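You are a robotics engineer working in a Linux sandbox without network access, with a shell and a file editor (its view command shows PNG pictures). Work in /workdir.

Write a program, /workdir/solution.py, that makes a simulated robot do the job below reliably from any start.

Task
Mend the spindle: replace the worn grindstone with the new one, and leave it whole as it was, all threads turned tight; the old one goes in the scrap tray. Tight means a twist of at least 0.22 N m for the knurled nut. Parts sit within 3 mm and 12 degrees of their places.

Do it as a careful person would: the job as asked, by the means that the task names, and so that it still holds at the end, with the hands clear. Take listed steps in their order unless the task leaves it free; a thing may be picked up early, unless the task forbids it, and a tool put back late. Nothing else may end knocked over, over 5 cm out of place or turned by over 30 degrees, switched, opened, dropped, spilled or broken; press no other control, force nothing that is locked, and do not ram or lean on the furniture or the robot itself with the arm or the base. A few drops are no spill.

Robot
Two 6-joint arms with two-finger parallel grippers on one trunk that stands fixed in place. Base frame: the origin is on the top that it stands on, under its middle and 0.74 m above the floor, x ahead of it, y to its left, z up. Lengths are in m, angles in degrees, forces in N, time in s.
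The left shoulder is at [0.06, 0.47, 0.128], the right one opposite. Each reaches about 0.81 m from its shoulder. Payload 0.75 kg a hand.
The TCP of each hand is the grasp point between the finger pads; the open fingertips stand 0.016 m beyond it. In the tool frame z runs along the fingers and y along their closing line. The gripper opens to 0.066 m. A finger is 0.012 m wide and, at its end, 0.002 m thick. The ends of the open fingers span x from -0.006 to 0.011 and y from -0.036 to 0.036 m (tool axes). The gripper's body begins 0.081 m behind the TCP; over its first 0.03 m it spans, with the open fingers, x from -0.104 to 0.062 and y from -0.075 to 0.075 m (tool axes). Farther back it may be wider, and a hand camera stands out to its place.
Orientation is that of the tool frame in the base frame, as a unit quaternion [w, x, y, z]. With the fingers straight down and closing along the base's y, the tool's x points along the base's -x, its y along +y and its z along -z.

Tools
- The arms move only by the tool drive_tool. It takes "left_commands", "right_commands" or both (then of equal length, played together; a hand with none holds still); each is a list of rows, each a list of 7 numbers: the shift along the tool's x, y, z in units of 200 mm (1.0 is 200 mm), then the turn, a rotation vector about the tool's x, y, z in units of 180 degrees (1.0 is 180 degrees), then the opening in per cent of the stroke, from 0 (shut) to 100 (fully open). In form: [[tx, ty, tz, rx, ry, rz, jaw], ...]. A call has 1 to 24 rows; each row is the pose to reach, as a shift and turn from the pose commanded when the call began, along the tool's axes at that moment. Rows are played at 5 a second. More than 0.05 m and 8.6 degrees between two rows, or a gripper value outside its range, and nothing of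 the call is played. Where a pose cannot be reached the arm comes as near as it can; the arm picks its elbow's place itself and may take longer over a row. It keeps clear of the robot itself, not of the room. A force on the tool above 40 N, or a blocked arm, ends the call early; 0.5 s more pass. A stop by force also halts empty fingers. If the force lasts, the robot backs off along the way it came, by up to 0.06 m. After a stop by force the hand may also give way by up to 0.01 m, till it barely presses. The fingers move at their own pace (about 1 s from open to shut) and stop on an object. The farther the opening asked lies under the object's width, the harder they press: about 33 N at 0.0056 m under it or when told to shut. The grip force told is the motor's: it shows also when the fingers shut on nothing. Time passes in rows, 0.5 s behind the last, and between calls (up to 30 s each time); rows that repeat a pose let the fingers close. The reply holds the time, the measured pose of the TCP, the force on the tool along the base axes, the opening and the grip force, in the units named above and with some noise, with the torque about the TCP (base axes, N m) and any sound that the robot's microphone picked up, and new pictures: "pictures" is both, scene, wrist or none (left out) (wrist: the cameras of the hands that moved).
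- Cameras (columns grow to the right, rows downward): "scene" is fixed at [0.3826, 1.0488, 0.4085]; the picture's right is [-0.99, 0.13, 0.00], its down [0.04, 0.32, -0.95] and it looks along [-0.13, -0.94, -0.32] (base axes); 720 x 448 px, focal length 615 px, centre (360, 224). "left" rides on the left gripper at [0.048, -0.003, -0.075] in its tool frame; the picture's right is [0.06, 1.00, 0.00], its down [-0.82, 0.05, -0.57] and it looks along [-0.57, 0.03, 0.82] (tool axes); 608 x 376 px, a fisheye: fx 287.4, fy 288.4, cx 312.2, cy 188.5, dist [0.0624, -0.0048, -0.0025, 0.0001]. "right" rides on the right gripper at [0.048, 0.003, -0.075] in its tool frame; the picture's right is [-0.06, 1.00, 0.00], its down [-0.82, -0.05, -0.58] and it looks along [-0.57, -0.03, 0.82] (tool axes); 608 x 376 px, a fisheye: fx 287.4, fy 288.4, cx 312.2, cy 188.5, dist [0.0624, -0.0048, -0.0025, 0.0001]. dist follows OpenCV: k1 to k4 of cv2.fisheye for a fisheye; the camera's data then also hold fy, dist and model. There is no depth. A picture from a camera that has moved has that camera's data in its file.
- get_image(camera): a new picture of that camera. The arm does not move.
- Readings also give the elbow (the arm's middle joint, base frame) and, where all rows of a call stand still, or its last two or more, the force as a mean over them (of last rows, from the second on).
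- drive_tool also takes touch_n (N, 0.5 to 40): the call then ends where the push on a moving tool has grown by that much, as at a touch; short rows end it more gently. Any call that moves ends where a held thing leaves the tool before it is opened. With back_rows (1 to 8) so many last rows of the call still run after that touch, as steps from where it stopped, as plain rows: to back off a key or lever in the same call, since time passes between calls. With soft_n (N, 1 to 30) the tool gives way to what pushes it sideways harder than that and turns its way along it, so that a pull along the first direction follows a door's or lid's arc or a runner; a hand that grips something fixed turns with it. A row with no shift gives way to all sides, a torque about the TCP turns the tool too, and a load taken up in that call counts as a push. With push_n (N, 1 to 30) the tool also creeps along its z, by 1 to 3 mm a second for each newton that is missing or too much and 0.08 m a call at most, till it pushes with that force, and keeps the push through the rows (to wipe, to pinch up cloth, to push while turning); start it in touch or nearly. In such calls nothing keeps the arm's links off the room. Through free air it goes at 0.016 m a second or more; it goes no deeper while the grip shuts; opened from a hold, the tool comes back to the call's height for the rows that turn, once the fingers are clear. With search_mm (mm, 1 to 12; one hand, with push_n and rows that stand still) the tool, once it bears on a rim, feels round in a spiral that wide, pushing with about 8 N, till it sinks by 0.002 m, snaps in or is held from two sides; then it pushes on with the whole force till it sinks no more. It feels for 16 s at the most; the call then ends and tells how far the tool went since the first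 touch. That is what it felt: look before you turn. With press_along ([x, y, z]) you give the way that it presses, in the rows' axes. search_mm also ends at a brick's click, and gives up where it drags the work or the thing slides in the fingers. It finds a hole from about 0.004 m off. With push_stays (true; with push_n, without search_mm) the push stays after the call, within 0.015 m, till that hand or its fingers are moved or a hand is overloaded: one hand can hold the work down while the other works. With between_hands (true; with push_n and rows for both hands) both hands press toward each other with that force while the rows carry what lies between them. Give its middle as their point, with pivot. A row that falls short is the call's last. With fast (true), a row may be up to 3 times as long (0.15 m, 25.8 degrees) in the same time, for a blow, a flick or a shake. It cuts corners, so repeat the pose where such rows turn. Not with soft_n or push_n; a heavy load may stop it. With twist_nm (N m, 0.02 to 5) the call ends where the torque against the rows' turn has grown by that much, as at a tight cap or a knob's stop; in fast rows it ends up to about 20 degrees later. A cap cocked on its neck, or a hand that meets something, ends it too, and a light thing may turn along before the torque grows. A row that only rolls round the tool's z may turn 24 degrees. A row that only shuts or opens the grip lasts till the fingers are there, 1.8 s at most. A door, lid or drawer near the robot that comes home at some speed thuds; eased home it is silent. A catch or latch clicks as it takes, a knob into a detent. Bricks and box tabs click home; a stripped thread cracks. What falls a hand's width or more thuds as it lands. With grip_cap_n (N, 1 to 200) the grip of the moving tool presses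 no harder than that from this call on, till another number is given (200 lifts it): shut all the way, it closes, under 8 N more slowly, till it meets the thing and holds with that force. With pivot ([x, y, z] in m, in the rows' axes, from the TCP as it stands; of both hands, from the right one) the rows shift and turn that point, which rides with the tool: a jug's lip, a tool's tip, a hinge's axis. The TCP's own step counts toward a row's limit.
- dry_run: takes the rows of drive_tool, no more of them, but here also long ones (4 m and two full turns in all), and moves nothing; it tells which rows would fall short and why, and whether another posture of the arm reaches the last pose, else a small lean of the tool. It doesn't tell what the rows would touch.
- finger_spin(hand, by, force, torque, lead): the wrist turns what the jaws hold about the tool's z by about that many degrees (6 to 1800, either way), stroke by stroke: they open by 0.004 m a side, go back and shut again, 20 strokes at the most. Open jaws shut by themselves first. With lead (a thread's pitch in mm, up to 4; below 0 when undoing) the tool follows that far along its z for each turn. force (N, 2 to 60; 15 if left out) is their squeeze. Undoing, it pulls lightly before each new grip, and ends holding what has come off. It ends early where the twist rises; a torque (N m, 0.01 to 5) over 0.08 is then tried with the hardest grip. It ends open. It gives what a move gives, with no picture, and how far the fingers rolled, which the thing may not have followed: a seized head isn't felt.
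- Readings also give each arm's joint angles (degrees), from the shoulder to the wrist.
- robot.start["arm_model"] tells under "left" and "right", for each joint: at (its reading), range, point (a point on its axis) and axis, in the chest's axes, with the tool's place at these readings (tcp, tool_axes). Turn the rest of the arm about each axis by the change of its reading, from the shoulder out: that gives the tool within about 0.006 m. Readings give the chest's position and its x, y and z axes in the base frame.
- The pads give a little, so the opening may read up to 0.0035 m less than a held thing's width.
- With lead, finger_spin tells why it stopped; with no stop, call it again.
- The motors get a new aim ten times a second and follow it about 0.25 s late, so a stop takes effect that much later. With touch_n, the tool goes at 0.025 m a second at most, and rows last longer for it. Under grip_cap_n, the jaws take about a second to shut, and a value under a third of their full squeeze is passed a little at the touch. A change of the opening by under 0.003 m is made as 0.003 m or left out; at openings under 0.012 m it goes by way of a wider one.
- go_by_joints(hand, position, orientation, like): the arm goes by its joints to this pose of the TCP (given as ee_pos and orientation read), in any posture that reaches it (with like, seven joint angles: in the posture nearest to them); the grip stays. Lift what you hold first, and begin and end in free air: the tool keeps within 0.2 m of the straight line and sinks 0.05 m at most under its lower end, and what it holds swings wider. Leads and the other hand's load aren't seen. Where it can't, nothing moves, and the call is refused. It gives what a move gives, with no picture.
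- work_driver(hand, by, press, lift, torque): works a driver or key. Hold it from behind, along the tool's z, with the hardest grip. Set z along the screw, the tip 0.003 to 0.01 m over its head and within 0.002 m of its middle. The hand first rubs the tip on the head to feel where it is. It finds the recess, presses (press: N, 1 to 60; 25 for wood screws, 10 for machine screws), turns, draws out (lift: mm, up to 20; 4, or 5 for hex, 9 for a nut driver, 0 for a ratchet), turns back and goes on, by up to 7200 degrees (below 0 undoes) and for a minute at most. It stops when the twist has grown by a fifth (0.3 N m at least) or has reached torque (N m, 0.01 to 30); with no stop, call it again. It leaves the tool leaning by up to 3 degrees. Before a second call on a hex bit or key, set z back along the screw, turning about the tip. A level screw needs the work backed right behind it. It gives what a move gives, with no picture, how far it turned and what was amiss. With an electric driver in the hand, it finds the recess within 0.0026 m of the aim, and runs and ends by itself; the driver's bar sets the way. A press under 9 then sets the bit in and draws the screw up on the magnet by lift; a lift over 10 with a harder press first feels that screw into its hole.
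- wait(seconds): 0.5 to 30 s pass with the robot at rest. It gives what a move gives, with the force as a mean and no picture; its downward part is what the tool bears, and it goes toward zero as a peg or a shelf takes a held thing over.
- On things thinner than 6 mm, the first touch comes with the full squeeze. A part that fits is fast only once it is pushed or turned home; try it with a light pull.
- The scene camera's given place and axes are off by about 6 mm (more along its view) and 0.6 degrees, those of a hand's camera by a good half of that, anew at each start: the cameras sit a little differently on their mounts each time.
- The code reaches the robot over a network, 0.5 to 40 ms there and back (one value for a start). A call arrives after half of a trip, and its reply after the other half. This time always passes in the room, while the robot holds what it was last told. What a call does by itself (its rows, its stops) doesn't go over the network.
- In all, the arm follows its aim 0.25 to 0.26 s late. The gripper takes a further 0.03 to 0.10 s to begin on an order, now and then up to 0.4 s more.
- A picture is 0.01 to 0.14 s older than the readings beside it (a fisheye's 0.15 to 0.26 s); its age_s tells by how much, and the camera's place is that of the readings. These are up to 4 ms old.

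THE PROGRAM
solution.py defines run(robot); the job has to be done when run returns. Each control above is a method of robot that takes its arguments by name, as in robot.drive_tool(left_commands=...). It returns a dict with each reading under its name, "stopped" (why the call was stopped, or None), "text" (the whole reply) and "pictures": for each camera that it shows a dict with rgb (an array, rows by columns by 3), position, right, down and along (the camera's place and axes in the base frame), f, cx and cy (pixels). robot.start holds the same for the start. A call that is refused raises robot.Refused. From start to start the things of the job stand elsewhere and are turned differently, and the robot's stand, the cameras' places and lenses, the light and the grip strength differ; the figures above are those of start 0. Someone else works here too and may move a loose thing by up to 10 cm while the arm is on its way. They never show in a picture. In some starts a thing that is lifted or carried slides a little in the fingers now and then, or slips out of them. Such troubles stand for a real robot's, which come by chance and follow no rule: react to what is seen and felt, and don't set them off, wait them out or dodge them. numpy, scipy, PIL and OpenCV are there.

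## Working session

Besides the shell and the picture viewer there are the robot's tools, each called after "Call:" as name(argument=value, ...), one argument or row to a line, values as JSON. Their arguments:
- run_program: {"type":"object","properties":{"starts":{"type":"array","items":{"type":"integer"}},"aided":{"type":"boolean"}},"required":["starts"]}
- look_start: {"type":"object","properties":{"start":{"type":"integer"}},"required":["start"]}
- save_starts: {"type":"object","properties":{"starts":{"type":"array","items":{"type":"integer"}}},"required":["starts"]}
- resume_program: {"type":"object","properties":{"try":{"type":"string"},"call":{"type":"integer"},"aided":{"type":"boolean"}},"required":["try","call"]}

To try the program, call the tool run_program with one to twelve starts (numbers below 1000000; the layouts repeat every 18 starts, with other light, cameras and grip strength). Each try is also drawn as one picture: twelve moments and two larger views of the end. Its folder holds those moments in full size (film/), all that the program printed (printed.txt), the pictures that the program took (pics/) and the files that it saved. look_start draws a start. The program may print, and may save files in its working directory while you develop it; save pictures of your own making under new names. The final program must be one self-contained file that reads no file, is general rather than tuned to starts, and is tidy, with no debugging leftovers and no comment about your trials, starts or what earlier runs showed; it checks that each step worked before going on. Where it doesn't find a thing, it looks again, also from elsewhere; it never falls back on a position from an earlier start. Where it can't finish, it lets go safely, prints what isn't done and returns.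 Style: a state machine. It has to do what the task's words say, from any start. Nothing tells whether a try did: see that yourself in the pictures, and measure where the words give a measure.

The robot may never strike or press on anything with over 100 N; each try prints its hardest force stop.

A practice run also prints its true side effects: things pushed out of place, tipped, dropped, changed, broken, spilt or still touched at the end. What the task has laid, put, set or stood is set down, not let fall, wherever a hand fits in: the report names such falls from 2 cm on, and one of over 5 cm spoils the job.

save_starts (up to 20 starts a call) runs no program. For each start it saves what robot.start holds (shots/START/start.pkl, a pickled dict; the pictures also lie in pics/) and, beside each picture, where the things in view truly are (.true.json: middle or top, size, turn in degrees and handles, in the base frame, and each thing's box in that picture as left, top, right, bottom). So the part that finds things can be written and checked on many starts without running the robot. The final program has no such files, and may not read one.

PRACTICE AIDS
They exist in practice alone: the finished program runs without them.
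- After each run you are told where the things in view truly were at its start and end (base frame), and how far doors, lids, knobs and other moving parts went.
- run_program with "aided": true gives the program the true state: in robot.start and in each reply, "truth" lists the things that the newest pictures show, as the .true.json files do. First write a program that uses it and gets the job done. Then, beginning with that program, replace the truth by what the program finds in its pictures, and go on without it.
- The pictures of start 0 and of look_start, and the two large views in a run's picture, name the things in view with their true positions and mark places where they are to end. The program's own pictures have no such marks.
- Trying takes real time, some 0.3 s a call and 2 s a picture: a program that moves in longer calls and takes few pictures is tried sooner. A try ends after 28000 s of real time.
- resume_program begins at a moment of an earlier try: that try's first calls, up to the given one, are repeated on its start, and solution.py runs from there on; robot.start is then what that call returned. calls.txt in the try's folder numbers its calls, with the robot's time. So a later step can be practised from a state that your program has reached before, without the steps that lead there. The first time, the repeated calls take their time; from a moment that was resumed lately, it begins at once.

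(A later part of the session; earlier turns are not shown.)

```bash
cd /workdir; cat dev/src/d_arm.py dev/src/e_room.py
```

```text
# ---------------------------------------------------------------------------------------- arm

ROW_TURN = 8.0                  # the most that a plain row may turn
SWING_INWARD = 76.7             # farther toward the middle, the arm would meet the trunk
ELBOW_RANGE = (12, 140)         # short of the stretched arm, and of the hand meeting the shoulder
PLAY = np.radians([0.3, 0.7, 0.75, 0.25, 0.4, 0.15])    # lost motion where a joint reverses


class Arm:
    """One arm.  Its poses are true ones: the readings corrected by the learnt joint offsets."""

    def __init__(self, robot, side):
        self.robot, self.side, self.reading = robot, side, robot.start
        self.sign = 1 if side == 'left' else -1
        model = robot.start['arm_model'][side]
        self.shoulder = np.add(robot.start['chest position'], model['point'][1])
        self.limits = np.radians(np.delete(model['range'], 2, axis=0))
        self.limits[0] = np.sort(self.sign * np.radians([-SWING_INWARD, 100]))
        self.limits[2] = ELBOW_BEND + np.radians(ELBOW_RANGE)
        self.rest_pose = hand_pose([0.3, 0.42 * self.sign, 0.325], 0, 0)
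        self.given_mount = inverse(self.read_pose()) @ camera_pose(robot.start['pictures'][side])
        self.mount = self.given_mount
        self.tint = camera_tint(robot.start['pictures'][side])
        self.offsets = np.zeros(6)
        self.aim = self.read_joints()
        self.slack = np.zeros(6)    # where each joint's aim stands within its play
        self.opening = FULL_OPENING
        self.load = None            # the part in the hand
        self.hold = np.eye(4)       # and its pose in the tool frame

    def read(self, name):
        return self.reading[f'{self.side}_{name}']

    def read_pose(self):
        w, x, y, z = self.read('orientation')
        return frame(Rotation.from_quat([x, y, z, w]).as_matrix(), np.array(self.read('ee_pos')))

    def read_joints(self):
        return joints_of(self.shoulder, self.read_pose())

    def pose(self):
        return pose_of(self.shoulder, self.read_joints() + self.offsets)

    def height(self):
        return self.pose()[2, 3]

    def twist(self):
        """The torque on the tool about its own axis."""
        return np.dot(self.read('ft_torque'), self.read_pose()[:3, 2])

    def joints_for(self, pose):
        return joints_of(self.shoulder, pose) - self.offsets

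    def leeway(self, q):
        """Degrees to the nearest joint limit."""
        return np.degrees(np.minimum(q - self.limits[:, 0], self.limits[:, 1] - q).min(axis=-1))

    def drive(self, aims, **options):
        """Play a row for each set of joint aims.  Returns whether a twist or a hole ended it."""
        poses = pose_of(self.shoulder, np.asarray(aims))
        while len(poses):
            base = inverse(pose_of(self.shoulder, self.aim))
            steps = np.array([step_of(base @ pose) for pose in poses[:24]])
            steps = steps[np.cumsum(np.linalg.norm(steps[:, :3], axis=1) > 2.8) == 0]
            rows = np.c_[steps[:, 3:] / 0.2, steps[:, :3] / np.pi,
                         np.full(len(steps), 100 * self.opening / FULL_OPENING)]
            options[f'{self.side}_commands'] = rows.tolist()
            self.reading = self.robot.drive_tool(**options)
            end, poses = poses[len(steps) - 1], poses[len(steps):]
            stop, miss = self.reading['stopped'], np.linalg.norm((self.read_pose() - end)[:3, 3])
            if not stop and 'out of reach' in self.reading['text'] and miss > 0.025:
                stop = 'out of reach'
            if stop:
                self.aim, self.slack = self.read_joints(), np.zeros(6)
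                if 'torque grew' in stop or 'it sank' in stop:
                    return True
                raise Setback(f'the {self.side} arm did not get there: {stop}')
            self.aim = joints_of(self.shoulder, end)
        return False

    def follow(self, path, pace=0.035, turn=ROW_TURN, rest=0, **options):
        """Make the joints read as a path says, by `pace` metres and `turn` degrees a row.

        The aims lead by as much as the joints trail now, and take up the play at reversals."""
        trail, corners = self.aim - self.slack - self.read_joints(), [self.aim]
        for q, change in zip(path, np.diff(np.vstack([self.read_joints(), path]), axis=0)):
            moves = abs(change) > np.radians(0.08)
            self.slack = np.where(moves, np.sign(change) * PLAY / 2, self.slack)
            corners.append(q + trail + self.slack)
        fine = np.linspace(corners[:-1], corners[1:], 12, axis=1).reshape(-1, 6)
        poses = pose_of(self.shoulder, fine)
        shifts = np.linalg.norm(np.diff(poses[:, :3, 3], axis=0), axis=1)
        turns = angle_between(poses[:-1], poses[1:])
        time = np.r_[0, np.cumsum(np.maximum(shifts / pace, turns / turn) + 1e-9)]
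        moments = np.linspace(0, time[-1], int(np.ceil(time[-1])) + 1)[1:]
        rows = np.array([np.interp(moments, time, joint) for joint in fine.T]).T
        if turn > ROW_TURN:
            options['fast'] = True
        return self.drive(np.r_[rows, np.tile(rows[-1], (rest, 1))], **options)

    def move(self, rise, degrees=0.0, axis=np.zeros(3), **options):
        """Raise the tool, and turn it about the vertical through the point `axis`."""
        count = int(max(abs(rise) / 0.01, abs(degrees) / 8)) + 1
        share = np.arange(1, count + 1) / count
        change = upright(axis + np.outer(share, rise * UP), share * degrees) @ upright(-axis)
        path = self.joints_for(change @ self.pose())
        if self.leeway(path).min() < min(0, self.leeway(self.read_joints()) - 0.5):
            raise Setback(f'the {self.side} arm is at the end of its reach')
        return self.follow(path, **options)

    def steer(self, pose):
        """One step toward a pose nearby."""
        self.follow([0.2 * self.read_joints() + 0.8 * self.joints_for(pose)], pace=0.01)

    def settle(self, pose):
        """Come down to a pose from just above it, till the tool is well centred there."""
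        for attempt in range(5):
            for height in (0.01, 0.004, -0.001):
                self.steer(raised(pose, height))
            if distance(self.pose()[:3, 3], pose[:3, 3]) < 0.0007 + 0.0002 * attempt:
                return

    def push(self):
        """The upward force on the tool."""
        return self.read('wrist_force')[2]

    def sink(self, pose, depth):
        """One step down, staying over a pose."""
        self.steer(raised(pose, self.height() - pose[2, 3] - depth))

    def lower(self, pose, push=5.0):
        """Go on down to a pose in short steps.  Returns whether something holds the tool up.

        That shows as a rise of the force by about `push`, or by less if the step falls short."""
        forces = [1.5]
        for _ in range(60):
            height, aim = self.height(), self.aim
            step = min(height - pose[2, 3] + 0.0005, 0.005)
            if step < 0.0017:
                break
            self.sink(pose, step)
            share = np.clip((height - self.height()) / (0.8 * step), 0, 1)
            if self.push() - max(np.median(forces), 1) > push * (0.6 + share):
                self.drive([aim + share * (self.aim - aim)])
                return True
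            forces.append(self.push())
        return False

    def feel_for_hole(self):
        """Rub the load round on what holds it up.  Returns whether it sank in."""
        height, down = self.height(), -self.read_pose()[2, :3]
        self.drive([self.aim] * 2, push_n=7, search_mm=3, press_along=down.tolist())
        return height - self.height() > 0.003

    def press(self, pose, force):
        """Press down at a pose and ease off again.  Returns whether a snap was heard."""
        aim, slack, snapped = self.aim, self.slack, False
        for _ in range(25):
            self.sink(pose, 0.0025 if self.push() < force - 10 else 0.0017)
            snapped = 'snap' in str(self.reading.get('heard'))
            if snapped or self.push() > force:
                break
        self.drive([aim])
        self.slack = slack
        return snapped

    def comes_up(self, pull):
        """Pull lightly at what the fingers grip, and ease off again if it stays."""
        aim, slack, height = self.aim, self.slack, self.height()
        for _ in range(5):
            self.move(0.003)
            if self.height() - height > 0.0035:
                return True
            if -self.push() > pull:
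                break
        self.drive([aim])
        self.slack = slack
        return False

    def set_fingers(self, opening):
        self.opening = opening
        self.drive([self.aim] * 2)

    def grips(self, part):
        return self.opening == 0 and any(-0.004 < self.read('width') - 2 * radius < 0.0025
                                         for radius, _, _ in part.tiers)

    def place_photo(self, photo):
        photo.pose = pose_of(self.shoulder, photo.joints + self.offsets) @ self.mount
        return photo

    def photo_of(self, picture):
        photo = Photo(picture, self.mount, self.tint)
        mask_fingers(photo, self.read('width'))
        photo.joints = joints_of(self.shoulder, camera_pose(picture) @ inverse(self.given_mount))
        return self.place_photo(photo)

    def picture(self):
        return self.robot.get_image(camera=self.side)['pictures'][self.side]

    def photo(self):
        return self.photo_of(self.picture())

    def fit_mount(self, pictures):
        """Find how the camera sits on the hand from the outline of the open fingers."""
        brightest = np.max([picture['rgb'] for picture in pictures], axis=0)
        photo = Photo(dict(pictures[0], rgb=brightest), self.given_mount)
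        fit = align(photo, finger_outline(), np.eye(4), spread(0.25, 0.003), 28, pieces=2)
        if fit.quality() < 0.7:
            raise Setback(f'the {self.side} camera does not show the fingertips')
        self.mount = inverse(fit.pose) @ self.given_mount


class Calibration:
    """Kalman filter for the arms' joint offsets and the spindle's pose, fed with its pictures."""

    def __init__(self, arms, guard):
        self.arms, self.guard = arms, guard
        self.state = np.zeros(15)
        self.cov = np.diag(np.r_[np.radians([0.8, 0.8, 1, 2, 2, 3.5] * 2), 0.04, 0.04, 0.2] ** 2)
        self.last_joints = {}

    def spindle(self, state=None):
        x, y, yaw = (self.state if state is None else state)[12:]
        return upright([x, y, 0], np.degrees(yaw))

    def learn(self, arm, photo, near):
        """Take in a photo that may show the guarded spindle near a point.  Returns if it did."""
        guesses = part_guesses(arm.place_photo(photo), self.guard, near, 0.09, 1)
        if not guesses or guesses[0][0] < 0.15:
            return False
        guess = plate_guess(photo, guesses[0][1][:3, 3] * [1, 1, 0])
        if not self.last_joints:
            self.state[12:] = *guess[:2, 3], np.radians(heading(guess[:3, 0]))
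        own = 6 * self.arms.index(arm) + np.arange(6)
        cov = self.cov.copy()
        moved = np.linalg.norm(photo.joints - self.last_joints.get(arm, photo.joints))
        cov[own, own] += np.radians(0.02 + 0.15 * moved) ** 2

        def seen(state):
            camera = pose_of(arm.shoulder, photo.joints + state[own]) @ arm.mount
            return inverse(camera) @ self.spindle(state)

        slope = np.array([step_of(inverse(seen(self.state)) @ seen(self.state + d)) / 1e-5
                          for d in 1e-5 * np.eye(15)]).T
        prior = slope @ cov @ slope.T + spread(0.05, 0.0002)
        pose = self.spindle()
        start = min((step_of(inverse(pose) @ guess @ upright(np.zeros(3), yaw))
                     for yaw in (0, 180)), key=np.linalg.norm)
        outline = spindle_outline(photo, pose @ nudge(start), self.guard)
        fit = align(photo, outline, pose, prior, search=10, start=start)
        if fit.quality() < 0.55 or fit.match.sum() < 80:
            return False
        gain = cov @ slope.T @ np.linalg.inv(prior)
        self.state = self.state + gain @ fit.step
        self.cov = cov - gain @ (prior - fit.cov) @ gain.T
        self.last_joints[arm] = photo.joints
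        for k, each in enumerate(self.arms):
            each.offsets = self.state[6 * k:6 * k + 6]
        return True


# --------------------------------------------------------------------------------------- room

LINK_RADIUS = 0.035
STOREY = 0.01                       # the step in which heights of ways are tried
BERTH = 0.028                       # the gap that is kept on the way
CLEAR_HEIGHT = SHAFT_TOP + 0.021    # of a carried part's foot over the spindle


@dataclass
class Block:
    """An obstacle: an upright box with rounded corners, or a wedge with its ridge along x."""
    pose: np.ndarray
    radius: float
    top: float
    half: tuple = (0, 0)
    ridge: float = None         # where the wedge is highest, along y

    def gap(self, x, y, z):
        (cos, sin, _), (x0, y0, z0) = self.pose[:3, 0].tolist(), self.pose[:3, 3].tolist()
        x, y, z = x - x0, y - y0, z - z0
        wide, deep = x, y
        if any(self.half):
            x, y = cos * x + sin * y, cos * y - sin * x
            wide, deep = np.maximum(abs(x) - self.half[0], 0), np.maximum(abs(y) - self.half[1], 0)
        gap = np.maximum(np.sqrt(wide * wide + deep * deep) - self.radius, z - self.top)
        for side in (-1, 1) if self.ridge else ():
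            run, rise = self.half[1] - side * self.ridge, self.top
            beyond = (side * rise * (y - self.ridge) + run * (z - rise)) / np.hypot(run, rise)
            gap = np.maximum(gap, beyond - self.radius)
        return gap

    def hull(self, margin):
        rings = [circle(self.radius + margin, z, 12, corner)[:, :3]
                 for corner in CORNERS * self.half for z in (0, min(self.top, 0.2))]
        return apply(self.pose, np.vstack(rings))


def arm_spheres(arm, q, opening):
    """Middles and radii of spheres that cover the hand and the arm."""
    fingers = [(PAD_MIDDLE, side * (opening / 2 + out), z, radius) for side in (-1, 1)
               for out, z, radius in ((0.002, 0.01, 0.006), (0.007, -0.008, 0.01),
                                      (0.012, -0.03, 0.017), (0.018, -0.06, 0.026))]
    body = [(x, y, -0.101, 0.022) for x in (-0.085, -0.02, 0.045) for y in (-0.056, 0, 0.056)]
    back = [(x, y, -0.15, 0.04) for x in (-0.065, 0.035) for y in (-0.035, 0.035)]
    hand = np.array(fingers + body + back + [(0.06, 0, -0.085, 0.028), (0, 0, -WRIST_TO_TCP, 0.05)])
    middles = apply(pose_of(arm.shoulder, q), hand[:, :3])
    wrist, elbow = middles[..., -1:, :], elbow_of(arm.shoulder, q)[..., None, :]
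    links = (elbow + np.c_[[0, 0.25, 0.5, 0.75]] * (wrist - elbow),
             elbow + np.c_[[0.2, 0.4]] * (arm.shoulder - elbow))
    return np.concatenate([middles, *links], axis=-2), np.r_[hand[:, 3], [LINK_RADIUS] * 6]


class Room:
    """What is known to stand on the table, and how the arms keep clear of it."""

    def __init__(self, arms, parts):
        self.arms, self.parts = arms, parts
        self.spindle = self.tray = self.leaflet = None
        self.ground = LEAFLET_TOP - 0.01    # the hands stay above this till the leaflet is placed
        self.spots = np.zeros((0, 3))       # on bare table

    def stack(self):
        return [part for part in self.parts if part.place == 'spindle']

    def seat(self, part):
        return self.spindle[:3, 3] + part.seat * UP

    def blocks(self, ignoring=()):
        blocks = [Block(np.eye(4), 0.05, 1.0)]
        for arm in self.arms:
            base = upright(arm.shoulder * [1, 1, 0])
            blocks += [Block(base, 0.1, 0.02), Block(base, 0.075, 0.18)]
        if self.spindle is not None:
            blocks += [Block(self.spindle, 0, 0.015, PLATE_HALF),
                       Block(self.spindle, COLUMN_RADIUS, COLUMN_TOP),
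                       Block(self.spindle, 0.008, SHAFT_TOP),
                       Block(self.spindle @ upright([*REST_MIDDLE, 0]), 0, REST_TOP, REST_HALF)]
        if self.tray is not None and 'tray' not in ignoring:
            blocks.append(Block(self.tray, 0, TRAY_RIM, TRAY_HALF))
        if self.leaflet is not None:
            ridge = LEAFLET_TOP / LEAFLET_SLOPE - LEAFLET_HALF[1]
            blocks.append(Block(self.leaflet, 0.005, LEAFLET_TOP, LEAFLET_HALF, ridge))
        for part in self.parts:
            if part.place not in ('hand', 'lost') and part not in ignoring:
                blocks += [Block(part.pose, radius, top) for radius, _, top in part.tiers]
        return blocks

    def gaps(self, points, ignoring=()):
        x, y, z = np.moveaxis(points, -1, 0).astype(np.float32, order='C')
        return np.min([block.gap(x, y, z) for block in self.blocks(ignoring)], axis=0)

    def arm_gaps(self, arm, q, opening, ignoring=()):
        middles, radii = arm_spheres(arm, q + arm.offsets, opening)
        over_ground = middles[..., 2] + 0.005 - np.where(radii == LINK_RADIUS, 0, self.ground)
        return np.minimum(self.gaps(middles, ignoring), over_ground) - radii, radii

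    def cost(self, arm, poses, opening=FULL_OPENING, ignoring=()):
        """How awkward tool poses are; infinite where the arm cannot take them."""
        q = arm.joints_for(poses)
        leeway, cost = arm.leeway(q), np.full(poses.shape[:-2], np.inf)
        within = leeway > 1.4
        gaps, radii = self.arm_gaps(arm, q[within], opening, ignoring)
        cramped = (np.maximum(1 - gaps / np.minimum(2 * radii, 0.04), 0) ** 2).sum(axis=-1)
        cost[within] = np.where(gaps.min(axis=-1) > 0, cramped, np.inf)
        return cost + np.maximum(1 - leeway / 6, 0) ** 2 + 0.3 * (q[..., 5] / np.pi) ** 2

    def handling_cost(self, arm, part, poses, foot):
        """The cost of holding a part that stands at `foot`, and of lifting it from there."""
        ignoring = [part]
        if distance(foot, self.spindle[:3, 3]) < 0.02:
            ignoring += self.stack()
        if distance(foot, self.tray[:3, 3]) < TRAY_HALF[1]:
            ignoring.append('tray')
        lean = np.degrees(np.arcsin(poses[..., 2, 0]))
        return ((lean / np.where(lean < 0, 12, 22)) ** 2
                + self.cost(arm, poses, part.opening, ignoring)
                + self.cost(arm, raised(poses, CLEAR_HEIGHT - foot[2]), part.width, ignoring))

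    def clearance(self, arm, q):
        """The least gap that the arm and its load keep, for each set of joint angles."""
        gap = self.arm_gaps(arm, q, arm.read('width'))[0].min(axis=-1)
        if arm.load:
            points = apply(pose_of(arm.shoulder, q + arm.offsets) @ arm.hold, arm.load.hull())
            gap = np.minimum(gap, np.minimum(self.gaps(points), points[..., 2]).min(axis=-1))
        return gap

    def kept_low(self, arm, across, first, last):
        """A way across, sunk as far as there is room, from `first` to `last` storeys below it."""
        drops = STOREY * np.arange(max(first, last) + 1)
        q = arm.joints_for(raised(pose_of(arm.shoulder, across + arm.offsets), -drops[:, None]))
        free = (self.clearance(arm, q[1:]) > BERTH) & (arm.leeway(q[1:]) > 1)
        depth = np.r_[first, np.cumprod(free, axis=0).sum(axis=0)[1:-1], last]
        levels = np.r_[first, np.minimum(depth[:-1], depth[1:]), last]
        return np.vstack([q[np.linspace(a, b, abs(b - a) + 1, dtype=int), k]
                          for k, (a, b) in enumerate(zip(levels, levels[1:]))])

    def travel(self, arm, pose):
        """Take an arm up as far as needed, across, and down to a pose.  A load is kept low."""
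        columns, routes, enough = [], [], 0.018 if arm.load else BERTH
        for end in (arm.pose(), pose):
            q = arm.joints_for(raised(end, np.arange(0, 0.4, STOREY)))
            leeway = arm.leeway(q)
            columns.append((end[2, 3], q[np.cumsum(leeway < min(0.8, leeway[0] - 0.1)) == 0]))
        for level in np.arange(0, 0.42, STOREY):
            up, down = (q[:1 + max(0, round((level - z) / STOREY))] for z, q in columns)
            across = np.linspace(up[-1], down[-1], 40)
            gap = self.clearance(arm, across).min()
            routes.append((min(gap, enough) - 0.02 * level, gap, up, across, down))
            if gap > enough:
                break
        _, gap, up, across, down = max(routes, key=lambda route: route[0])
        if gap < 0.004:
            raise Setback(f'the {arm.side} arm finds no free way')
        if arm.load:
            arm.follow(self.kept_low(arm, across, len(up) - 1, len(down) - 1), pace=0.022, rest=2)
            return
        if len(up) > 1:
            arm.follow(up[1:], pace=0.02)
        arm.follow(np.r_[across[1:], down[::-1]], rest=2)
```

```bash
cd /workdir; sed -n 1,340p dev/src/f_job.py
```

```text
# ---------------------------------------------------------------------------------------- job

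PITCH = 0.00175
THREAD_LENGTH = 0.01            # how far above its seat the nut leaves the thread
TIGHT, FIRM = 0.26, 0.33        # N m as read: what is enough, and what is aimed for
SNAP_FORCE = 35.0               # the hardest press on the guard, N
SETBACKS = 6                    # so often a state may fail
SURVEY = (([0.38, 0.37, 0.32], -15, 0), ([0.27, 0.25, 0.32], -20, 0), ([0.2, 0.2, 0.36], 35, 30),
          ([0.15, 0.2, 0.32], -15, 18), ([0.2, 0.3, 0.32], -70, 12))    # left TCP, yaw and lean
SIGHTS = np.array([[-0.04, 0, 0.18], [-0.055, 0, 0.24], [-0.065, 0, 0.28]])     # in the tool frame
SIGHTS_PAST_LOAD = np.array([[-0.01, side * 0.15, z] for side in (-1, 1) for z in (0.17, 0.22)])


class State(Enum):
    SURVEY = 'find the spindle, the tray and the new stone'
    GAUGE = 'measure where they stand'
    GUARD_OFF = 'take off the guard'
    NUT_OFF = 'unscrew the nut'
    FLANGE_OFF = 'take off the flange'
    WORN_OUT = 'put the worn stone in the scrap tray'
    NEW_IN = 'fit the new stone'
    FLANGE_ON = 'fit the flange'
    NUT_ON = 'start the nut on its thread'
    NUT_DOWN = 'run the nut down'
    NUT_TIGHT = 'tighten the nut'
    GUARD_ON = 'fit the guard'
    CHECK = 'check that all is in place'
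    DONE = 'done'


def cheapest(costs):
    """Index of the least of an array of costs."""
    if not np.isfinite(costs).any():
        raise Setback('no pose within reach is clear of the things around')
    return np.unravel_index(np.argmin(costs), np.shape(costs))


class Job:
    """The state machine.  Each state is a method, which may name a state to go back to."""

    def __init__(self, robot):
        self.robot = robot
        self.arms = [Arm(robot, 'left'), Arm(robot, 'right')]
        self.parts = spindle_parts()
        self.worn, self.flange, self.nut, self.guard, self.new = self.parts
        self.room = Room(self.arms, self.parts)
        self.worker = self.arms[0]      # the arm that is nearer to the spindle
        self.gauged = []                # the arms whose joint offsets have been learnt
        self.views = []                 # (arm, photo) of the survey
        self.stroke = (0, 0)            # the yaws between which the hand turns the nut
        self.nut_lean = 0
        self.setbacks = dict.fromkeys(State, 0)
        self.state = State.SURVEY

    def run(self):
        order = list(State)
        while self.state is not State.DONE and self.setbacks[self.state] < SETBACKS:
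            state = self.state
            try:
                self.state = getattr(self, state.name.lower())() or order[order.index(state) + 1]
            except (Setback, self.robot.Refused) as trouble:
                print(f'Trouble while trying to {state.value}: {trouble}')
                self.attempt(self.recover)
            self.setbacks[state] += order.index(self.state) <= order.index(state)
        if self.state is not State.DONE:
            print('Not done:', '; '.join(s.value for s in order[order.index(self.state):-1]))
        self.leave()

    def attempt(self, action, *arguments):
        try:
            action(*arguments)
        except (Setback, self.robot.Refused) as trouble:
            print(f'Trouble: {trouble}')

    def recover(self):
        """Note what has been dropped, and free the hands that carry nothing."""
        for arm in self.arms:
            if arm.load:
                arm.set_fingers(0)
                if not arm.grips(arm.load):
                    part, arm.load = arm.load, None
                    part.place, part.foot = 'lost', (arm.pose() @ arm.hold)[:3, 3] * [1, 1, 0]
            if not arm.load and arm.opening < FULL_OPENING:
                arm.set_fingers(FULL_OPENING)

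    def leave(self):
        """Set down whatever is held, and take both hands out of the way."""
        self.attempt(self.recover)
        for arm in self.arms:
            if arm.load:
                self.attempt(self.park, arm, 'table')
            if arm.load:
                self.attempt(arm.lower, raised(arm.pose(), -(arm.pose() @ arm.hold)[2, 3] - 0.01))
                self.attempt(self.let_go, arm, 'table')
        for arm in self.arms:
            self.attempt(self.retire, arm)

    # ------------------------------------------------------------------------------- states

    def survey(self):
        self.views = []
        shift = 0.02 * (self.setbacks[State.SURVEY] + self.setbacks[State.GAUGE])
        for arm in self.arms:
            pictures = []
            for (x, y, z), yaw, lean in SURVEY:
                point = [x + shift, (y + shift * np.sin(130 * shift)) * arm.sign, z]
                self.go(arm, hand_pose(point, (yaw + 300 * shift) * arm.sign, lean))
                pictures.append(arm.picture())
            arm.fit_mount(pictures)
            self.views += [(arm, arm.photo_of(picture)) for picture in pictures]
        for part, height in ((self.guard, PLATE_TOP), (self.new, 0)):
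            guesses = [guess for _, photo in self.views for guess in part_guesses(
                photo, part, photo.pose[:3, 3] * [1, 1, 0] + [0.05, 0, height], 0.4, 1)]
            scores, feet = [score for score, _ in guesses], [pose[:3, 3] for _, pose in guesses]
            if max(scores, default=0) < 0.2:
                raise Setback(f'the {part.name} was not seen')
            support = [np.dot(scores, distance(feet, foot) < 0.04) for foot in feet]
            part.foot = feet[np.argmax(np.add(support, scores))]
        self.new.place = 'table'
        self.place_tray([photo for _, photo in self.views], [0.3, 0], 0.55)

    def gauge(self):
        room, guard = self.room, self.guard
        self.worker = min(self.arms, key=lambda arm: distance(arm.shoulder, guard.foot))
        helper = next(arm for arm in self.arms if arm is not self.worker)
        calibration, looks = Calibration(self.arms, guard), []
        for arm, slant in ((helper, 25), (self.worker, 30), (self.worker, 12)):
            point, side = guard.foot + 0.05 * UP, 70 * self.setbacks[State.GAUGE] + arm.sign * 110
            if arm is helper and self.look_costs(arm, point, slant, side)[1].min() > 5:
                continue
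            photo = self.look_at(arm, point, slant, side)
            if calibration.learn(arm, photo, guard.foot):
                guard.foot = calibration.spindle()[:3, 3] + PLATE_TOP * UP
                looks = looks or [v for v in self.views if calibration.learn(*v, guard.foot)]
                looks.append((arm, photo))
            elif arm is self.worker:
                print('The spindle does not show clearly')
                return State.SURVEY if self.setbacks[State.GAUGE] % 2 else State.GAUGE
        self.gauged = list(calibration.last_joints)
        axis, yaw = calibration.spindle()[:3, 3], heading(calibration.spindle()[:3, 0])
        fits = sum(guard_fit(arm.place_photo(photo), guard, axis + PLATE_TOP * UP, [yaw, yaw + 180])
                   for arm, photo in looks)
        guard.yaw = wrapped(yaw + 180 * np.argmax(fits))
        room.spindle = upright(axis, guard.yaw)
        for part in room.stack():
            part.foot = room.seat(part)
        photos = [arm.place_photo(photo) for arm, photo in self.views + looks[-1:]
                  if arm in self.gauged]
        self.place_tray(photos, room.tray[:2, 3], 0.09)
        known = [block.hull(0.012) for block in room.blocks()]
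        room.leaflet, room.ground = find_leaflet(photos, axis, known), 0
        points = grid(np.arange(0, 0.6, 0.005), span(0.5, 0.005))
        bare = blur(bare_table(photos, axis, points), 4) > 0.96
        room.spots = points[::4, ::4][bare[::4, ::4]]
        self.choose_stroke()

    def guard_off(self):
        self.take_off(self.guard)

    def nut_off(self):
        nut = self.nut
        if nut.place == 'lost':
            self.seek(nut)
        if nut.place == 'spindle':
            self.unscrew()
        self.take_off(nut)

    def flange_off(self):
        self.take_off(self.flange)

    def worn_out(self):
        if self.worn.place != 'tray':
            self.let_go(self.bring(self.worn, 'tray'), 'tray')
        self.check_tray()

    def new_in(self):
        self.put_on(self.new)

    def flange_on(self):
        self.put_on(self.flange)

    def nut_on(self):
        arm, nut = self.worker, self.nut
        if nut.place == 'lost':
            self.seek(nut)
        if nut.place == 'spindle':
            self.grip_nut(self.stroke[1])
        else:
            self.bring(nut, 'spindle')
            nut.foot = (arm.pose() @ arm.hold)[:3, 3]
        self.roll_nut(max(self.stroke[0] - self.stroke[1], -200), twist_nm=0.2)
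        if arm.comes_up(10):
            arm.load, nut.place = nut, 'hand'
            arm.move(0.02, pace=0.01)
            raise Setback('the nut has not caught the thread')
        arm.load, nut.place = None, 'spindle'

    def nut_down(self):
        for _ in range(self.most_strokes()):
            near_seat = self.nut_rise() < 0.0015 + PITCH * (self.stroke[1] - self.stroke[0]) / 360
            pace = ROW_TURN if near_seat else self.nut_pace()
            if self.turn_nut(*self.stroke[::-1], turn=pace, twist_nm=0.2):
                if self.nut_rise() < 0.003:
                    return State.NUT_TIGHT
                break
        print('The nut does not come to its seat, and is taken off for a new start')
        self.unscrew()
        return State.NUT_ON

    def nut_tight(self):
        arm, nut = self.worker, self.nut
        self.grip_nut(self.stroke[1])
        at_rest, twist, straining = arm.twist(), 0, 0
        for _ in range(25):
            arm.move(0, -1.2, nut.foot)
            twist = max(twist, at_rest - arm.twist())
            straining += twist > 0.15
            if twist >= FIRM or straining > 7:
                break
        arm.move(0, 1.0, nut.foot)
        arm.set_fingers(nut.opening)
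        if not straining:
            return State.NUT_DOWN
        if twist < TIGHT:
            raise Setback(f'the nut took only {twist:.2f} N m')
        arm.move(nut.bite + 0.025, pace=0.012)

    def guard_on(self):
        self.put_on(self.guard)

    def check(self):
        guard, spindle = self.guard, self.room.spindle
        self.face_guard()
        turned = abs(wrapped(guard.yaw - heading(spindle[:3, 0])))
        if distance(guard.foot, spindle[:3, 3]) > 0.006 or turned > 12:
            print('The guard does not sit in its place')
            self.take(guard, 'spindle')
            return State.GUARD_ON

    # ------------------------------------------------------------------------------ looking

    def go(self, arm, pose):
        for other in self.arms:
            if other is not arm:
                self.retire(other)
        self.room.travel(arm, pose)

    def retire(self, arm):
        if np.linalg.norm((arm.pose() - arm.rest_pose)[:3, 3]) > 0.07:
            self.room.travel(arm, arm.rest_pose)

    def look_costs(self, arm, point, slant=0, side=None):
        """Tool poses that show a point, best from `slant` degrees toward the heading `side`."""
        sights = SIGHTS_PAST_LOAD if arm.load else SIGHTS
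        poses = hand_pose(point, YAWS, np.c_[np.arange(-30, 41, 10)], sights[:, None, None])
        eye = (poses @ arm.mount)[..., :3, 3] - point
        askew = np.degrees(np.arctan2(distance(eye, [0, 0]), eye[..., 2])) - slant
        costs = self.room.cost(arm, poses) + (askew / 20) ** 2 + 2 * np.linalg.norm(eye, axis=-1)
        costs += angle_between(poses, arm.pose()) / 200
        if side is not None:
            costs += (wrapped(heading(eye) - side) / 50) ** 2
        return poses, costs

    def look_at(self, arm, point, slant=0, side=None):
        """Take a photo of a point, with the given arm or else with the one that sees it best."""
        arm = arm or min(self.arms, key=lambda each: self.look_costs(each, point)[1].min()
                         + distance(each.pose()[:3, 3], point))
        if not arm.load and arm.opening < FULL_OPENING:
            arm.set_fingers(FULL_OPENING)
        poses, costs = self.look_costs(arm, point, slant, side)
        self.go(arm, poses[cheapest(costs)])
        return self.check_hold(arm, arm.load) if arm.load else arm.photo()

    def spot(self, photo, part, near, reach):
        """Look for a part in a photo, and note where it stands.  Returns whether it is there."""
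        others = [other.foot for other in self.parts
                  if other is not part and other.place in ('table', 'tray')]
        for score, pose in part_guesses(photo, part, near, reach):
            if score > part.faintest and all(distance(pose[:3, 3], foot) > 0.02 for foot in others):
                pose, quality = fit_part(photo, part, pose, spread(0.1, [0.002, 0.002, 0.003]))
                if quality > 0.52:
                    part.foot = pose[:3, 3]
                    return True
        return False

    def track(self, photo, part):
        """Measure anew where a part is that cannot be far off.  Returns whether it is there."""
        pose, quality = fit_part(photo, part, part.pose, spread(0.1, 0.002), search=12)
        if quality > 0.3:
            part.foot = pose[:3, 3]
        return quality > 0.3

    def seek(self, part):
        """Find a part that is not where it was: look there, then farther and farther around."""
        last, seat = part.foot * [1, 1, 0], self.room.seat(part)
        part.place = 'lost'
        if distance(last, seat) < 0.03:
            part.place, part.foot = 'spindle', seat + THREAD_LENGTH * UP * (part is self.nut)
            if self.track(self.look_at(self.worker, part.foot + part.height * UP, 15), part):
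                return
            part.place, part.foot = 'lost', last
        rings = [circle(r, 0, count)[:, :3] for r, count in ((0, 1), (0.15, 5), (0.3, 9))]
        for point in last + np.vstack(rings):
            if min(self.look_costs(arm, point)[1].min() for arm in self.arms) < 8:
                photo = self.look_at(None, point)
                if self.spot(photo, part, point, 0.2) or self.spot(
                        photo, part, self.room.seat(self.guard), PLATE_HALF[0]):
                    part.place = 'table'
                    return
        raise Setback(f'the {part.name} is not to be seen')

    def place_tray(self, photos, near, reach):
        pose, share = max((find_tray(photo, near, reach) for photo in photos), key=lambda f: f[1])
        if share < 0.5:
            raise Setback('the tray was not seen')
        self.room.tray = pose

    def face_guard(self):
        """Look at the guard's open side, to learn where it stands and how it is turned."""
        guard, yaws = self.guard, np.arange(-180, 180)
        for turn in (50, -50, 130, -130, 0):
            photo = self.look_at(None, guard.foot + 0.05 * UP, 32, guard.yaw - 90 + turn)
            if not self.spot(photo, guard, guard.foot, 0.12):
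                self.seek(guard)
                continue
            fits = guard_fit(photo, guard, guard.foot, yaws)
            best = np.argmax(fits)
            if fits[best] - fits[abs(wrapped(yaws - yaws[best])) > 15].max() > 1.5:
                guard.yaw = yaws[best]
                return
        raise Setback('the open side of the guard does not show')

    def check_hold(self, arm, part):
        """Measure how a part sits between the fingers.  Returns the photo, the part masked."""
        photo, tool = arm.photo(), arm.pose()
        pose, quality = fit_part(photo, part, tool @ arm.hold, spread(0.1, 0.003), search=14)
        tipped, better = fit_part(photo, part, pose, spread([4, 4, 0.1], 0.003), search=8)
        glaring = better > quality + 0.1 and angle_between(tipped, pose) > 8
```

```bash
cd /workdir; sed -n 341,660p dev/src/f_job.py
```

```text
        if glaring or (part in (self.guard, self.new) and better > quality - 0.03):
            pose, quality = tipped, better
        if quality < 0.3 or not arm.grips(part):
            raise Setback(f'the {part.name} does not sit well in the hand')
        arm.hold = inverse(tool) @ pose
        mask_part(photo, part, pose)
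        return photo

    def check_tray(self):
        """See that the worn stone lies in the tray."""
        room, worn = self.room, self.worn
        photo = self.look_at(None, worn.foot)
        if not self.spot(photo, worn, worn.foot, 0.12):
            self.seek(worn)
            photo = self.look_at(None, worn.foot)
        mask_part(photo, worn, worn.pose)
        self.place_tray([photo], room.tray[:2, 3], 0.15)
        inside = abs(inverse(room.tray) @ worn.pose)[:2, 3] < TRAY_HALF - worn.radius + 0.008
        worn.place = 'tray' if inside.all() else 'table'
        if worn.place != 'tray':
            raise Setback('the worn stone does not lie in the tray')

    # ----------------------------------------------------------------------------- planning

    def grip_costs(self, arm, part, foot):
        """The cost of each grip on a part at a place, indexed [lean, yaw]."""
        return self.room.handling_cost(arm, part, part.grip(foot, YAWS, np.c_[LEANS]), foot)

    def fitting_costs(self, arm, part, poses):
        """The cost of tool poses for fitting a part.

        The arm's errors cancel where it goes on from the stance in which its seat was seen."""
        costs = self.room.handling_cost(arm, part, poses, self.room.seat(part))
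        possible = np.isfinite(costs) & (arm is self.worker)
        return np.where(possible, (angle_between(poses, part.stance) / 4.5) ** 2, np.inf)

    def onward_costs(self, arm, part, goal):
        """For each grip on a part as it stands, the cost of reaching its goal with that grip."""
        costs = np.zeros((len(LEANS), len(YAWS)))
        if goal == 'tray':
            costs = self.grip_costs(arm, part, self.room.tray[:3, 3] + TRAY_FLOOR * UP)
        elif goal == 'spindle':
            turn = heading(part.home[:3, 0]) - part.yaw if part is self.guard else 0
            poses = part.grip(self.room.seat(part), YAWS + turn, np.c_[LEANS])
            costs = self.fitting_costs(arm, part, poses)
        return costs if part is self.guard else np.tile(costs.min(axis=1)[:, None], len(YAWS))

    def choose_stroke(self):
        """Decide at which lean, and between which yaws, the hand is to turn the nut."""
        costs, steps = self.grip_costs(self.worker, self.nut, self.nut.foot), np.arange(5, 29)
        strokes = [np.mean([np.roll(costs, -k, axis=1) for k in range(n + 1)], axis=0) + 20 / n
                   for n in steps]
        length, lean, yaw = cheapest(np.array(strokes))
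        self.stroke, self.nut_lean = (YAWS[yaw], YAWS[yaw] + 10 * steps[length]), LEANS[lean]

    def choose_grip(self, part, goal):
        """The arm, yaw and lean with which to take a part."""
        arms, costs = [self.worker] if part.place == 'spindle' else self.arms, []
        for arm in arms:
            onward = np.minimum(self.onward_costs(arm, part, goal), part.relay_cost)
            uses = 2 if part.place == 'spindle' else 1
            costs.append(onward + uses * self.grip_costs(arm, part, part.foot))
        failed = sum(abs(wrapped(YAWS - yaw)) < 25 for yaw in part.tried)
        arm, lean, yaw = cheapest(np.array(costs) + failed)
        return arms[arm], YAWS[yaw], LEANS[lean]

    def choose_spot(self, arm, goal):
        """The pose in which to park the load, so that it can be taken on to its goal."""
        room, part = self.room, arm.load
        spots = room.spots[room.gaps(room.spots) > part.radius + 0.025]
        spots = spots[distance(spots, part.foot) > 0.04 * (part.foot[2] < 0.01)]
        costs = 4 * distance(spots, room.spindle[:3, 3])
        for other in self.parts:
            if other is not part and other.place != 'lost':
                wanted = 0.18 if self.guard in (part, other) else 0.1
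                costs += 15 * np.maximum(wanted - distance(spots, other.foot), 0)
        costs += 15 * np.maximum(0.1 + 0.7 * part.height - distance(spots, room.tray[:3, 3]), 0)
        onward = {each: self.onward_costs(each, part, goal).min(axis=1) for each in self.arms}
        onward = {each: later for each, later in onward.items() if np.isfinite(later).any()}
        best, unavoidable = (np.inf, None), min(map(min, onward.values()), default=np.inf) + 1
        for k in np.argsort(costs):
            if costs[k] + unavoidable >= best[0]:
                break
            poses = upright(spots[k], part.yaw + YAWS)
            tools = poses @ inverse(arm.hold)
            here = room.handling_cost(arm, part, tools, spots[k]) + costs[k]
            here += angle_between(tools, arm.pose()) / 300
            if here.min() < best[0]:
                here += min((self.grip_costs(each, part, spots[k]).min(axis=1) + later).min()
                            for each, later in onward.items())
                best = min(best, (here.min(), poses[np.argmin(here)]), key=lambda found: found[0])
        if best[1] is None:
            raise Setback(f'there is no place to set the {part.name} down')
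        return best[1]

    # ----------------------------------------------------------------------------- handling

    def take_off(self, part):
        """Lift a part off the spindle and park it."""
        if part.place == 'lost':
            self.seek(part)
        if part.place != 'table':
            self.park(self.take(part, 'table'), 'spindle')

    def put_on(self, part):
        """Fit a part to the spindle, and see that it has stayed there."""
        if part.place == 'lost':
            self.seek(part)
        if part.place != 'spindle' or part is self.guard:
            arm = self.bring(part, 'spindle')
            self.let_go(arm, 'spindle')
            if self.track(arm.photo(), part):
                return
        self.seek(part)
        if part.place != 'spindle':
            raise Setback(f'the {part.name} has not stayed on the spindle')

    def take(self, part, goal):
        """Get a part into a hand, wherever it is.  Returns the arm that has it."""
        for _ in range(6):
            if part.place == 'hand':
                return next(arm for arm in self.arms if arm.load is part)
            if part.place == 'lost':
                self.seek(part)
            if part is self.guard and part.home is not None:
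                self.face_guard()
            arm, yaw, lean = self.choose_grip(part, goal)
            part.tried += (yaw,)
            if self.take_hold(arm, part, yaw, lean):
                self.note_home(arm, self.new if part is self.worn else part)
                rise = CLEAR_HEIGHT - part.foot[2] if part.place == 'spindle' else 0.03
                arm.load, part.place, part.tried = part, 'hand', ()
                arm.move(rise, pace=0.012)
        raise Setback(f'the {part.name} keeps getting away')

    def note_home(self, arm, part):
        """Remember where the thing in the hand sits, as the place that a part is to go to."""
        if part.home is None:
            part.home, part.stance = arm.pose() @ arm.hold, arm.pose()

    def take_hold(self, arm, part, yaw, lean):
        """Close the fingers on a part.  Returns False if it turns out to stand elsewhere."""
        clear, start = part.bite + 0.006, part.foot
        self.go(arm, raised(part.grip(start, yaw, lean), clear + 0.04))
        for reach in (0.12, 0.03, 0.03, 0.03):
            before, photo = part.foot, arm.photo()
            loose = part.place != 'spindle'
            if not (loose and self.spot(photo, part, before, reach) or self.track(photo, part)):
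                part.place = 'lost'
            grip = part.grip(part.foot, yaw, lean)
            if (part.place == 'lost' or distance(part.foot, start) > 0.025
                    or arm.leeway(arm.joints_for(grip)) < 0.5):
                return False
            if reach < 0.1 and distance(part.foot, before) < 0.0015:
                break
            arm.opening = part.opening
            arm.settle(raised(grip, clear))
        if not any(not arm.lower(grip, push) or arm.height() - grip[2, 3] < 0.0025
                   for push in (5, 7)):
            raise Setback(f'the fingers do not get round the {part.name}')
        arm.set_fingers(0)
        if not arm.grips(part):
            raise Setback(f'the fingers have not closed on the {part.name}')
        if part is not self.guard:
            part.yaw = yaw
        arm.hold = inverse(arm.pose()) @ part.pose
        self.check_hold(arm, part)
        return True

    def bring(self, part, goal):
        """Carry a part till it bears on its goal.  Returns the arm, which still holds it."""
        for _ in range(3):
            arm = self.take(part, goal)
            if self.fit_on(arm) if goal == 'spindle' else self.lay_in_tray(arm):
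                return arm
            self.park(arm, goal)
            part.relays += 1
        raise Setback(f'no hand gets the {part.name} to the {goal}')

    def fit_on(self, arm):
        """Lower the load onto the spindle.  Returns False if it needs another grip for that."""
        part = arm.load
        turns = [0] if part is self.guard else np.arange(-180, 180, 3)
        homes = part.home @ upright(np.zeros(3), turns)
        costs = self.fitting_costs(arm, part, homes @ inverse(arm.hold))
        if costs.min() > part.relay_cost + 1:
            return False
        home = homes[cheapest(costs)]
        for shift in np.r_[np.zeros((1, 3)), circle(0.0018, 0, 5)[:, :3]]:
            self.go(arm, raised(home, CLEAR_HEIGHT - part.seat) @ inverse(arm.hold))
            self.check_hold(arm, part)
            if self.slide_on(arm, upright(shift) @ home @ inverse(arm.hold)):
                return True
            arm.move(CLEAR_HEIGHT - (arm.pose() @ arm.hold)[2, 3], pace=0.012)
        return False

    def slide_on(self, arm, seated):
        """Take the load down the shaft to the tool pose `seated`.  Returns if it got there."""
        part = arm.load
        arm.settle(raised(seated, SHAFT_TOP - part.seat + (0.008 if part is self.guard else 0.005)))
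        end = raised(seated, THREAD_LENGTH if part is self.nut else 0)
        for push in (5, 7, 7, 7):
            if not arm.lower(raised(end, -0.012), push):
                return False
            if arm.height() - end[2, 3] < 0.004:
                return part is not self.guard or arm.press(end, SNAP_FORCE) or not arm.comes_up(10)
            if push > 5:
                if part is self.guard or not arm.feel_for_hole():
                    return False
                end[:2, 3] = arm.pose()[:2, 3]
        return False

    def lay_in_tray(self, arm):
        """Lower the load into the tray.  Returns False if it needs another grip for that."""
        room = self.room
        for look in (False, True):
            if look:
                self.place_tray([self.look_at(arm, room.tray[:3, 3])], room.tray[:2, 3], 0.15)
            foot = room.tray[:3, 3] + TRAY_FLOOR * UP
            poses = upright(foot, YAWS)
            costs = room.handling_cost(arm, arm.load, poses @ inverse(arm.hold), foot)
            if costs.min() > arm.load.relay_cost + 1:
                return False
        pose = poses[cheapest(costs)]
        if not shows_tray(self.hover(arm, pose), room.tray):
            raise Setback('the tray is not under the hand')
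        self.set_down(arm, pose)
        return True

    def park(self, arm, goal):
        pose = self.choose_spot(arm, goal)
        self.hover(arm, pose)
        self.set_down(arm, pose)
        self.let_go(arm, 'table')

    def hover(self, arm, pose):
        """Bring the load just over a pose.  Returns a photo from there."""
        self.go(arm, raised(pose, 0.028) @ inverse(arm.hold))
        return self.check_hold(arm, arm.load)

    def set_down(self, arm, pose):
        """Lower the load till it stands."""
        standing = pose @ inverse(arm.hold)
        if not any(arm.lower(raised(standing, -0.018), push)
                   and arm.height() - standing[2, 3] < 0.011 for push in (5, 7)):
            arm.load.foot = pose[:3, 3]
            raise Setback(f'the {arm.load.name} does not come to stand')

    def let_go(self, arm, place):
        part, pose = arm.load, arm.pose() @ arm.hold
        arm.set_fingers(part.opening)
        arm.load, part.place, part.foot, part.yaw = None, place, pose[:3, 3], heading(pose[:3, 0])
        arm.move(part.bite + 0.025, pace=0.012)

    # ------------------------------------------------------------------------------ the nut

    def most_strokes(self):
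        return int(1.6 * 360 * THREAD_LENGTH / PITCH / (self.stroke[1] - self.stroke[0]))

    def nut_pace(self):
        return max(ROW_TURN, 18 - abs(self.nut_lean))

    def hand_yaw(self):
        middle = np.mean(self.stroke)
        return middle + wrapped(heading(-self.worker.pose()[:3, 0]) - middle)

    def nut_rise(self):
        return self.nut.foot[2] - self.nut.home[2, 3]

    def grip_nut(self, yaw):
        """Bring the open fingers round the nut at a yaw, centre them and close them."""
        arm, nut = self.worker, self.nut
        around = nut.grip(nut.foot, self.hand_yaw(), self.nut_lean)
        if np.linalg.norm((arm.pose() - around)[:3, 3]) > 0.008:
            found = self.take_hold(arm, nut, yaw, self.nut_lean)
        else:
            arm.set_fingers(nut.opening)
            arm.move(0, yaw - self.hand_yaw(), nut.foot, turn=self.nut_pace(), rest=1)
            found = self.track(arm.photo(), nut)
            grip = nut.grip(nut.foot, yaw, self.nut_lean)
            for _ in range(3):
                if np.linalg.norm((arm.pose() - grip)[:3, 3]) > 0.0014:
                    arm.steer(grip)
            arm.set_fingers(0)
            arm.hold = inverse(arm.pose()) @ upright(nut.foot, yaw)
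        if not found or not arm.grips(nut):
            nut.place = 'spindle'
            raise Setback('the fingers have not closed on the nut')

    def roll_nut(self, degrees, **options):
        """Turn the gripped nut along its thread.  Returns whether the twist ended the turn."""
        arm, start = self.worker, self.hand_yaw()
        options.setdefault('turn', self.nut_pace())
        stopped = arm.move(PITCH * degrees / 360, degrees, self.nut.foot, **options)
        self.nut.foot = self.nut.foot + PITCH * (self.hand_yaw() - start) / 360 * UP
        return stopped

    def turn_nut(self, start, end, **options):
        self.grip_nut(start)
        return self.roll_nut(end - start, **options)

    def unscrew(self):
        """Turn the nut till it comes off, and lift it."""
        arm, nut = self.worker, self.nut
        if nut.home is None:
            self.grip_nut(self.stroke[1])
            self.note_home(arm, nut)
        for _ in range(self.most_strokes()):
            self.turn_nut(*self.stroke)
            if self.nut_rise() > 0.7 * THREAD_LENGTH and arm.comes_up(12):
                arm.load, nut.place = nut, 'hand'
                arm.move(0.02, pace=0.01)
                return
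        raise Setback('the nut does not come off')


def run(robot):
    Job(robot).run()
```

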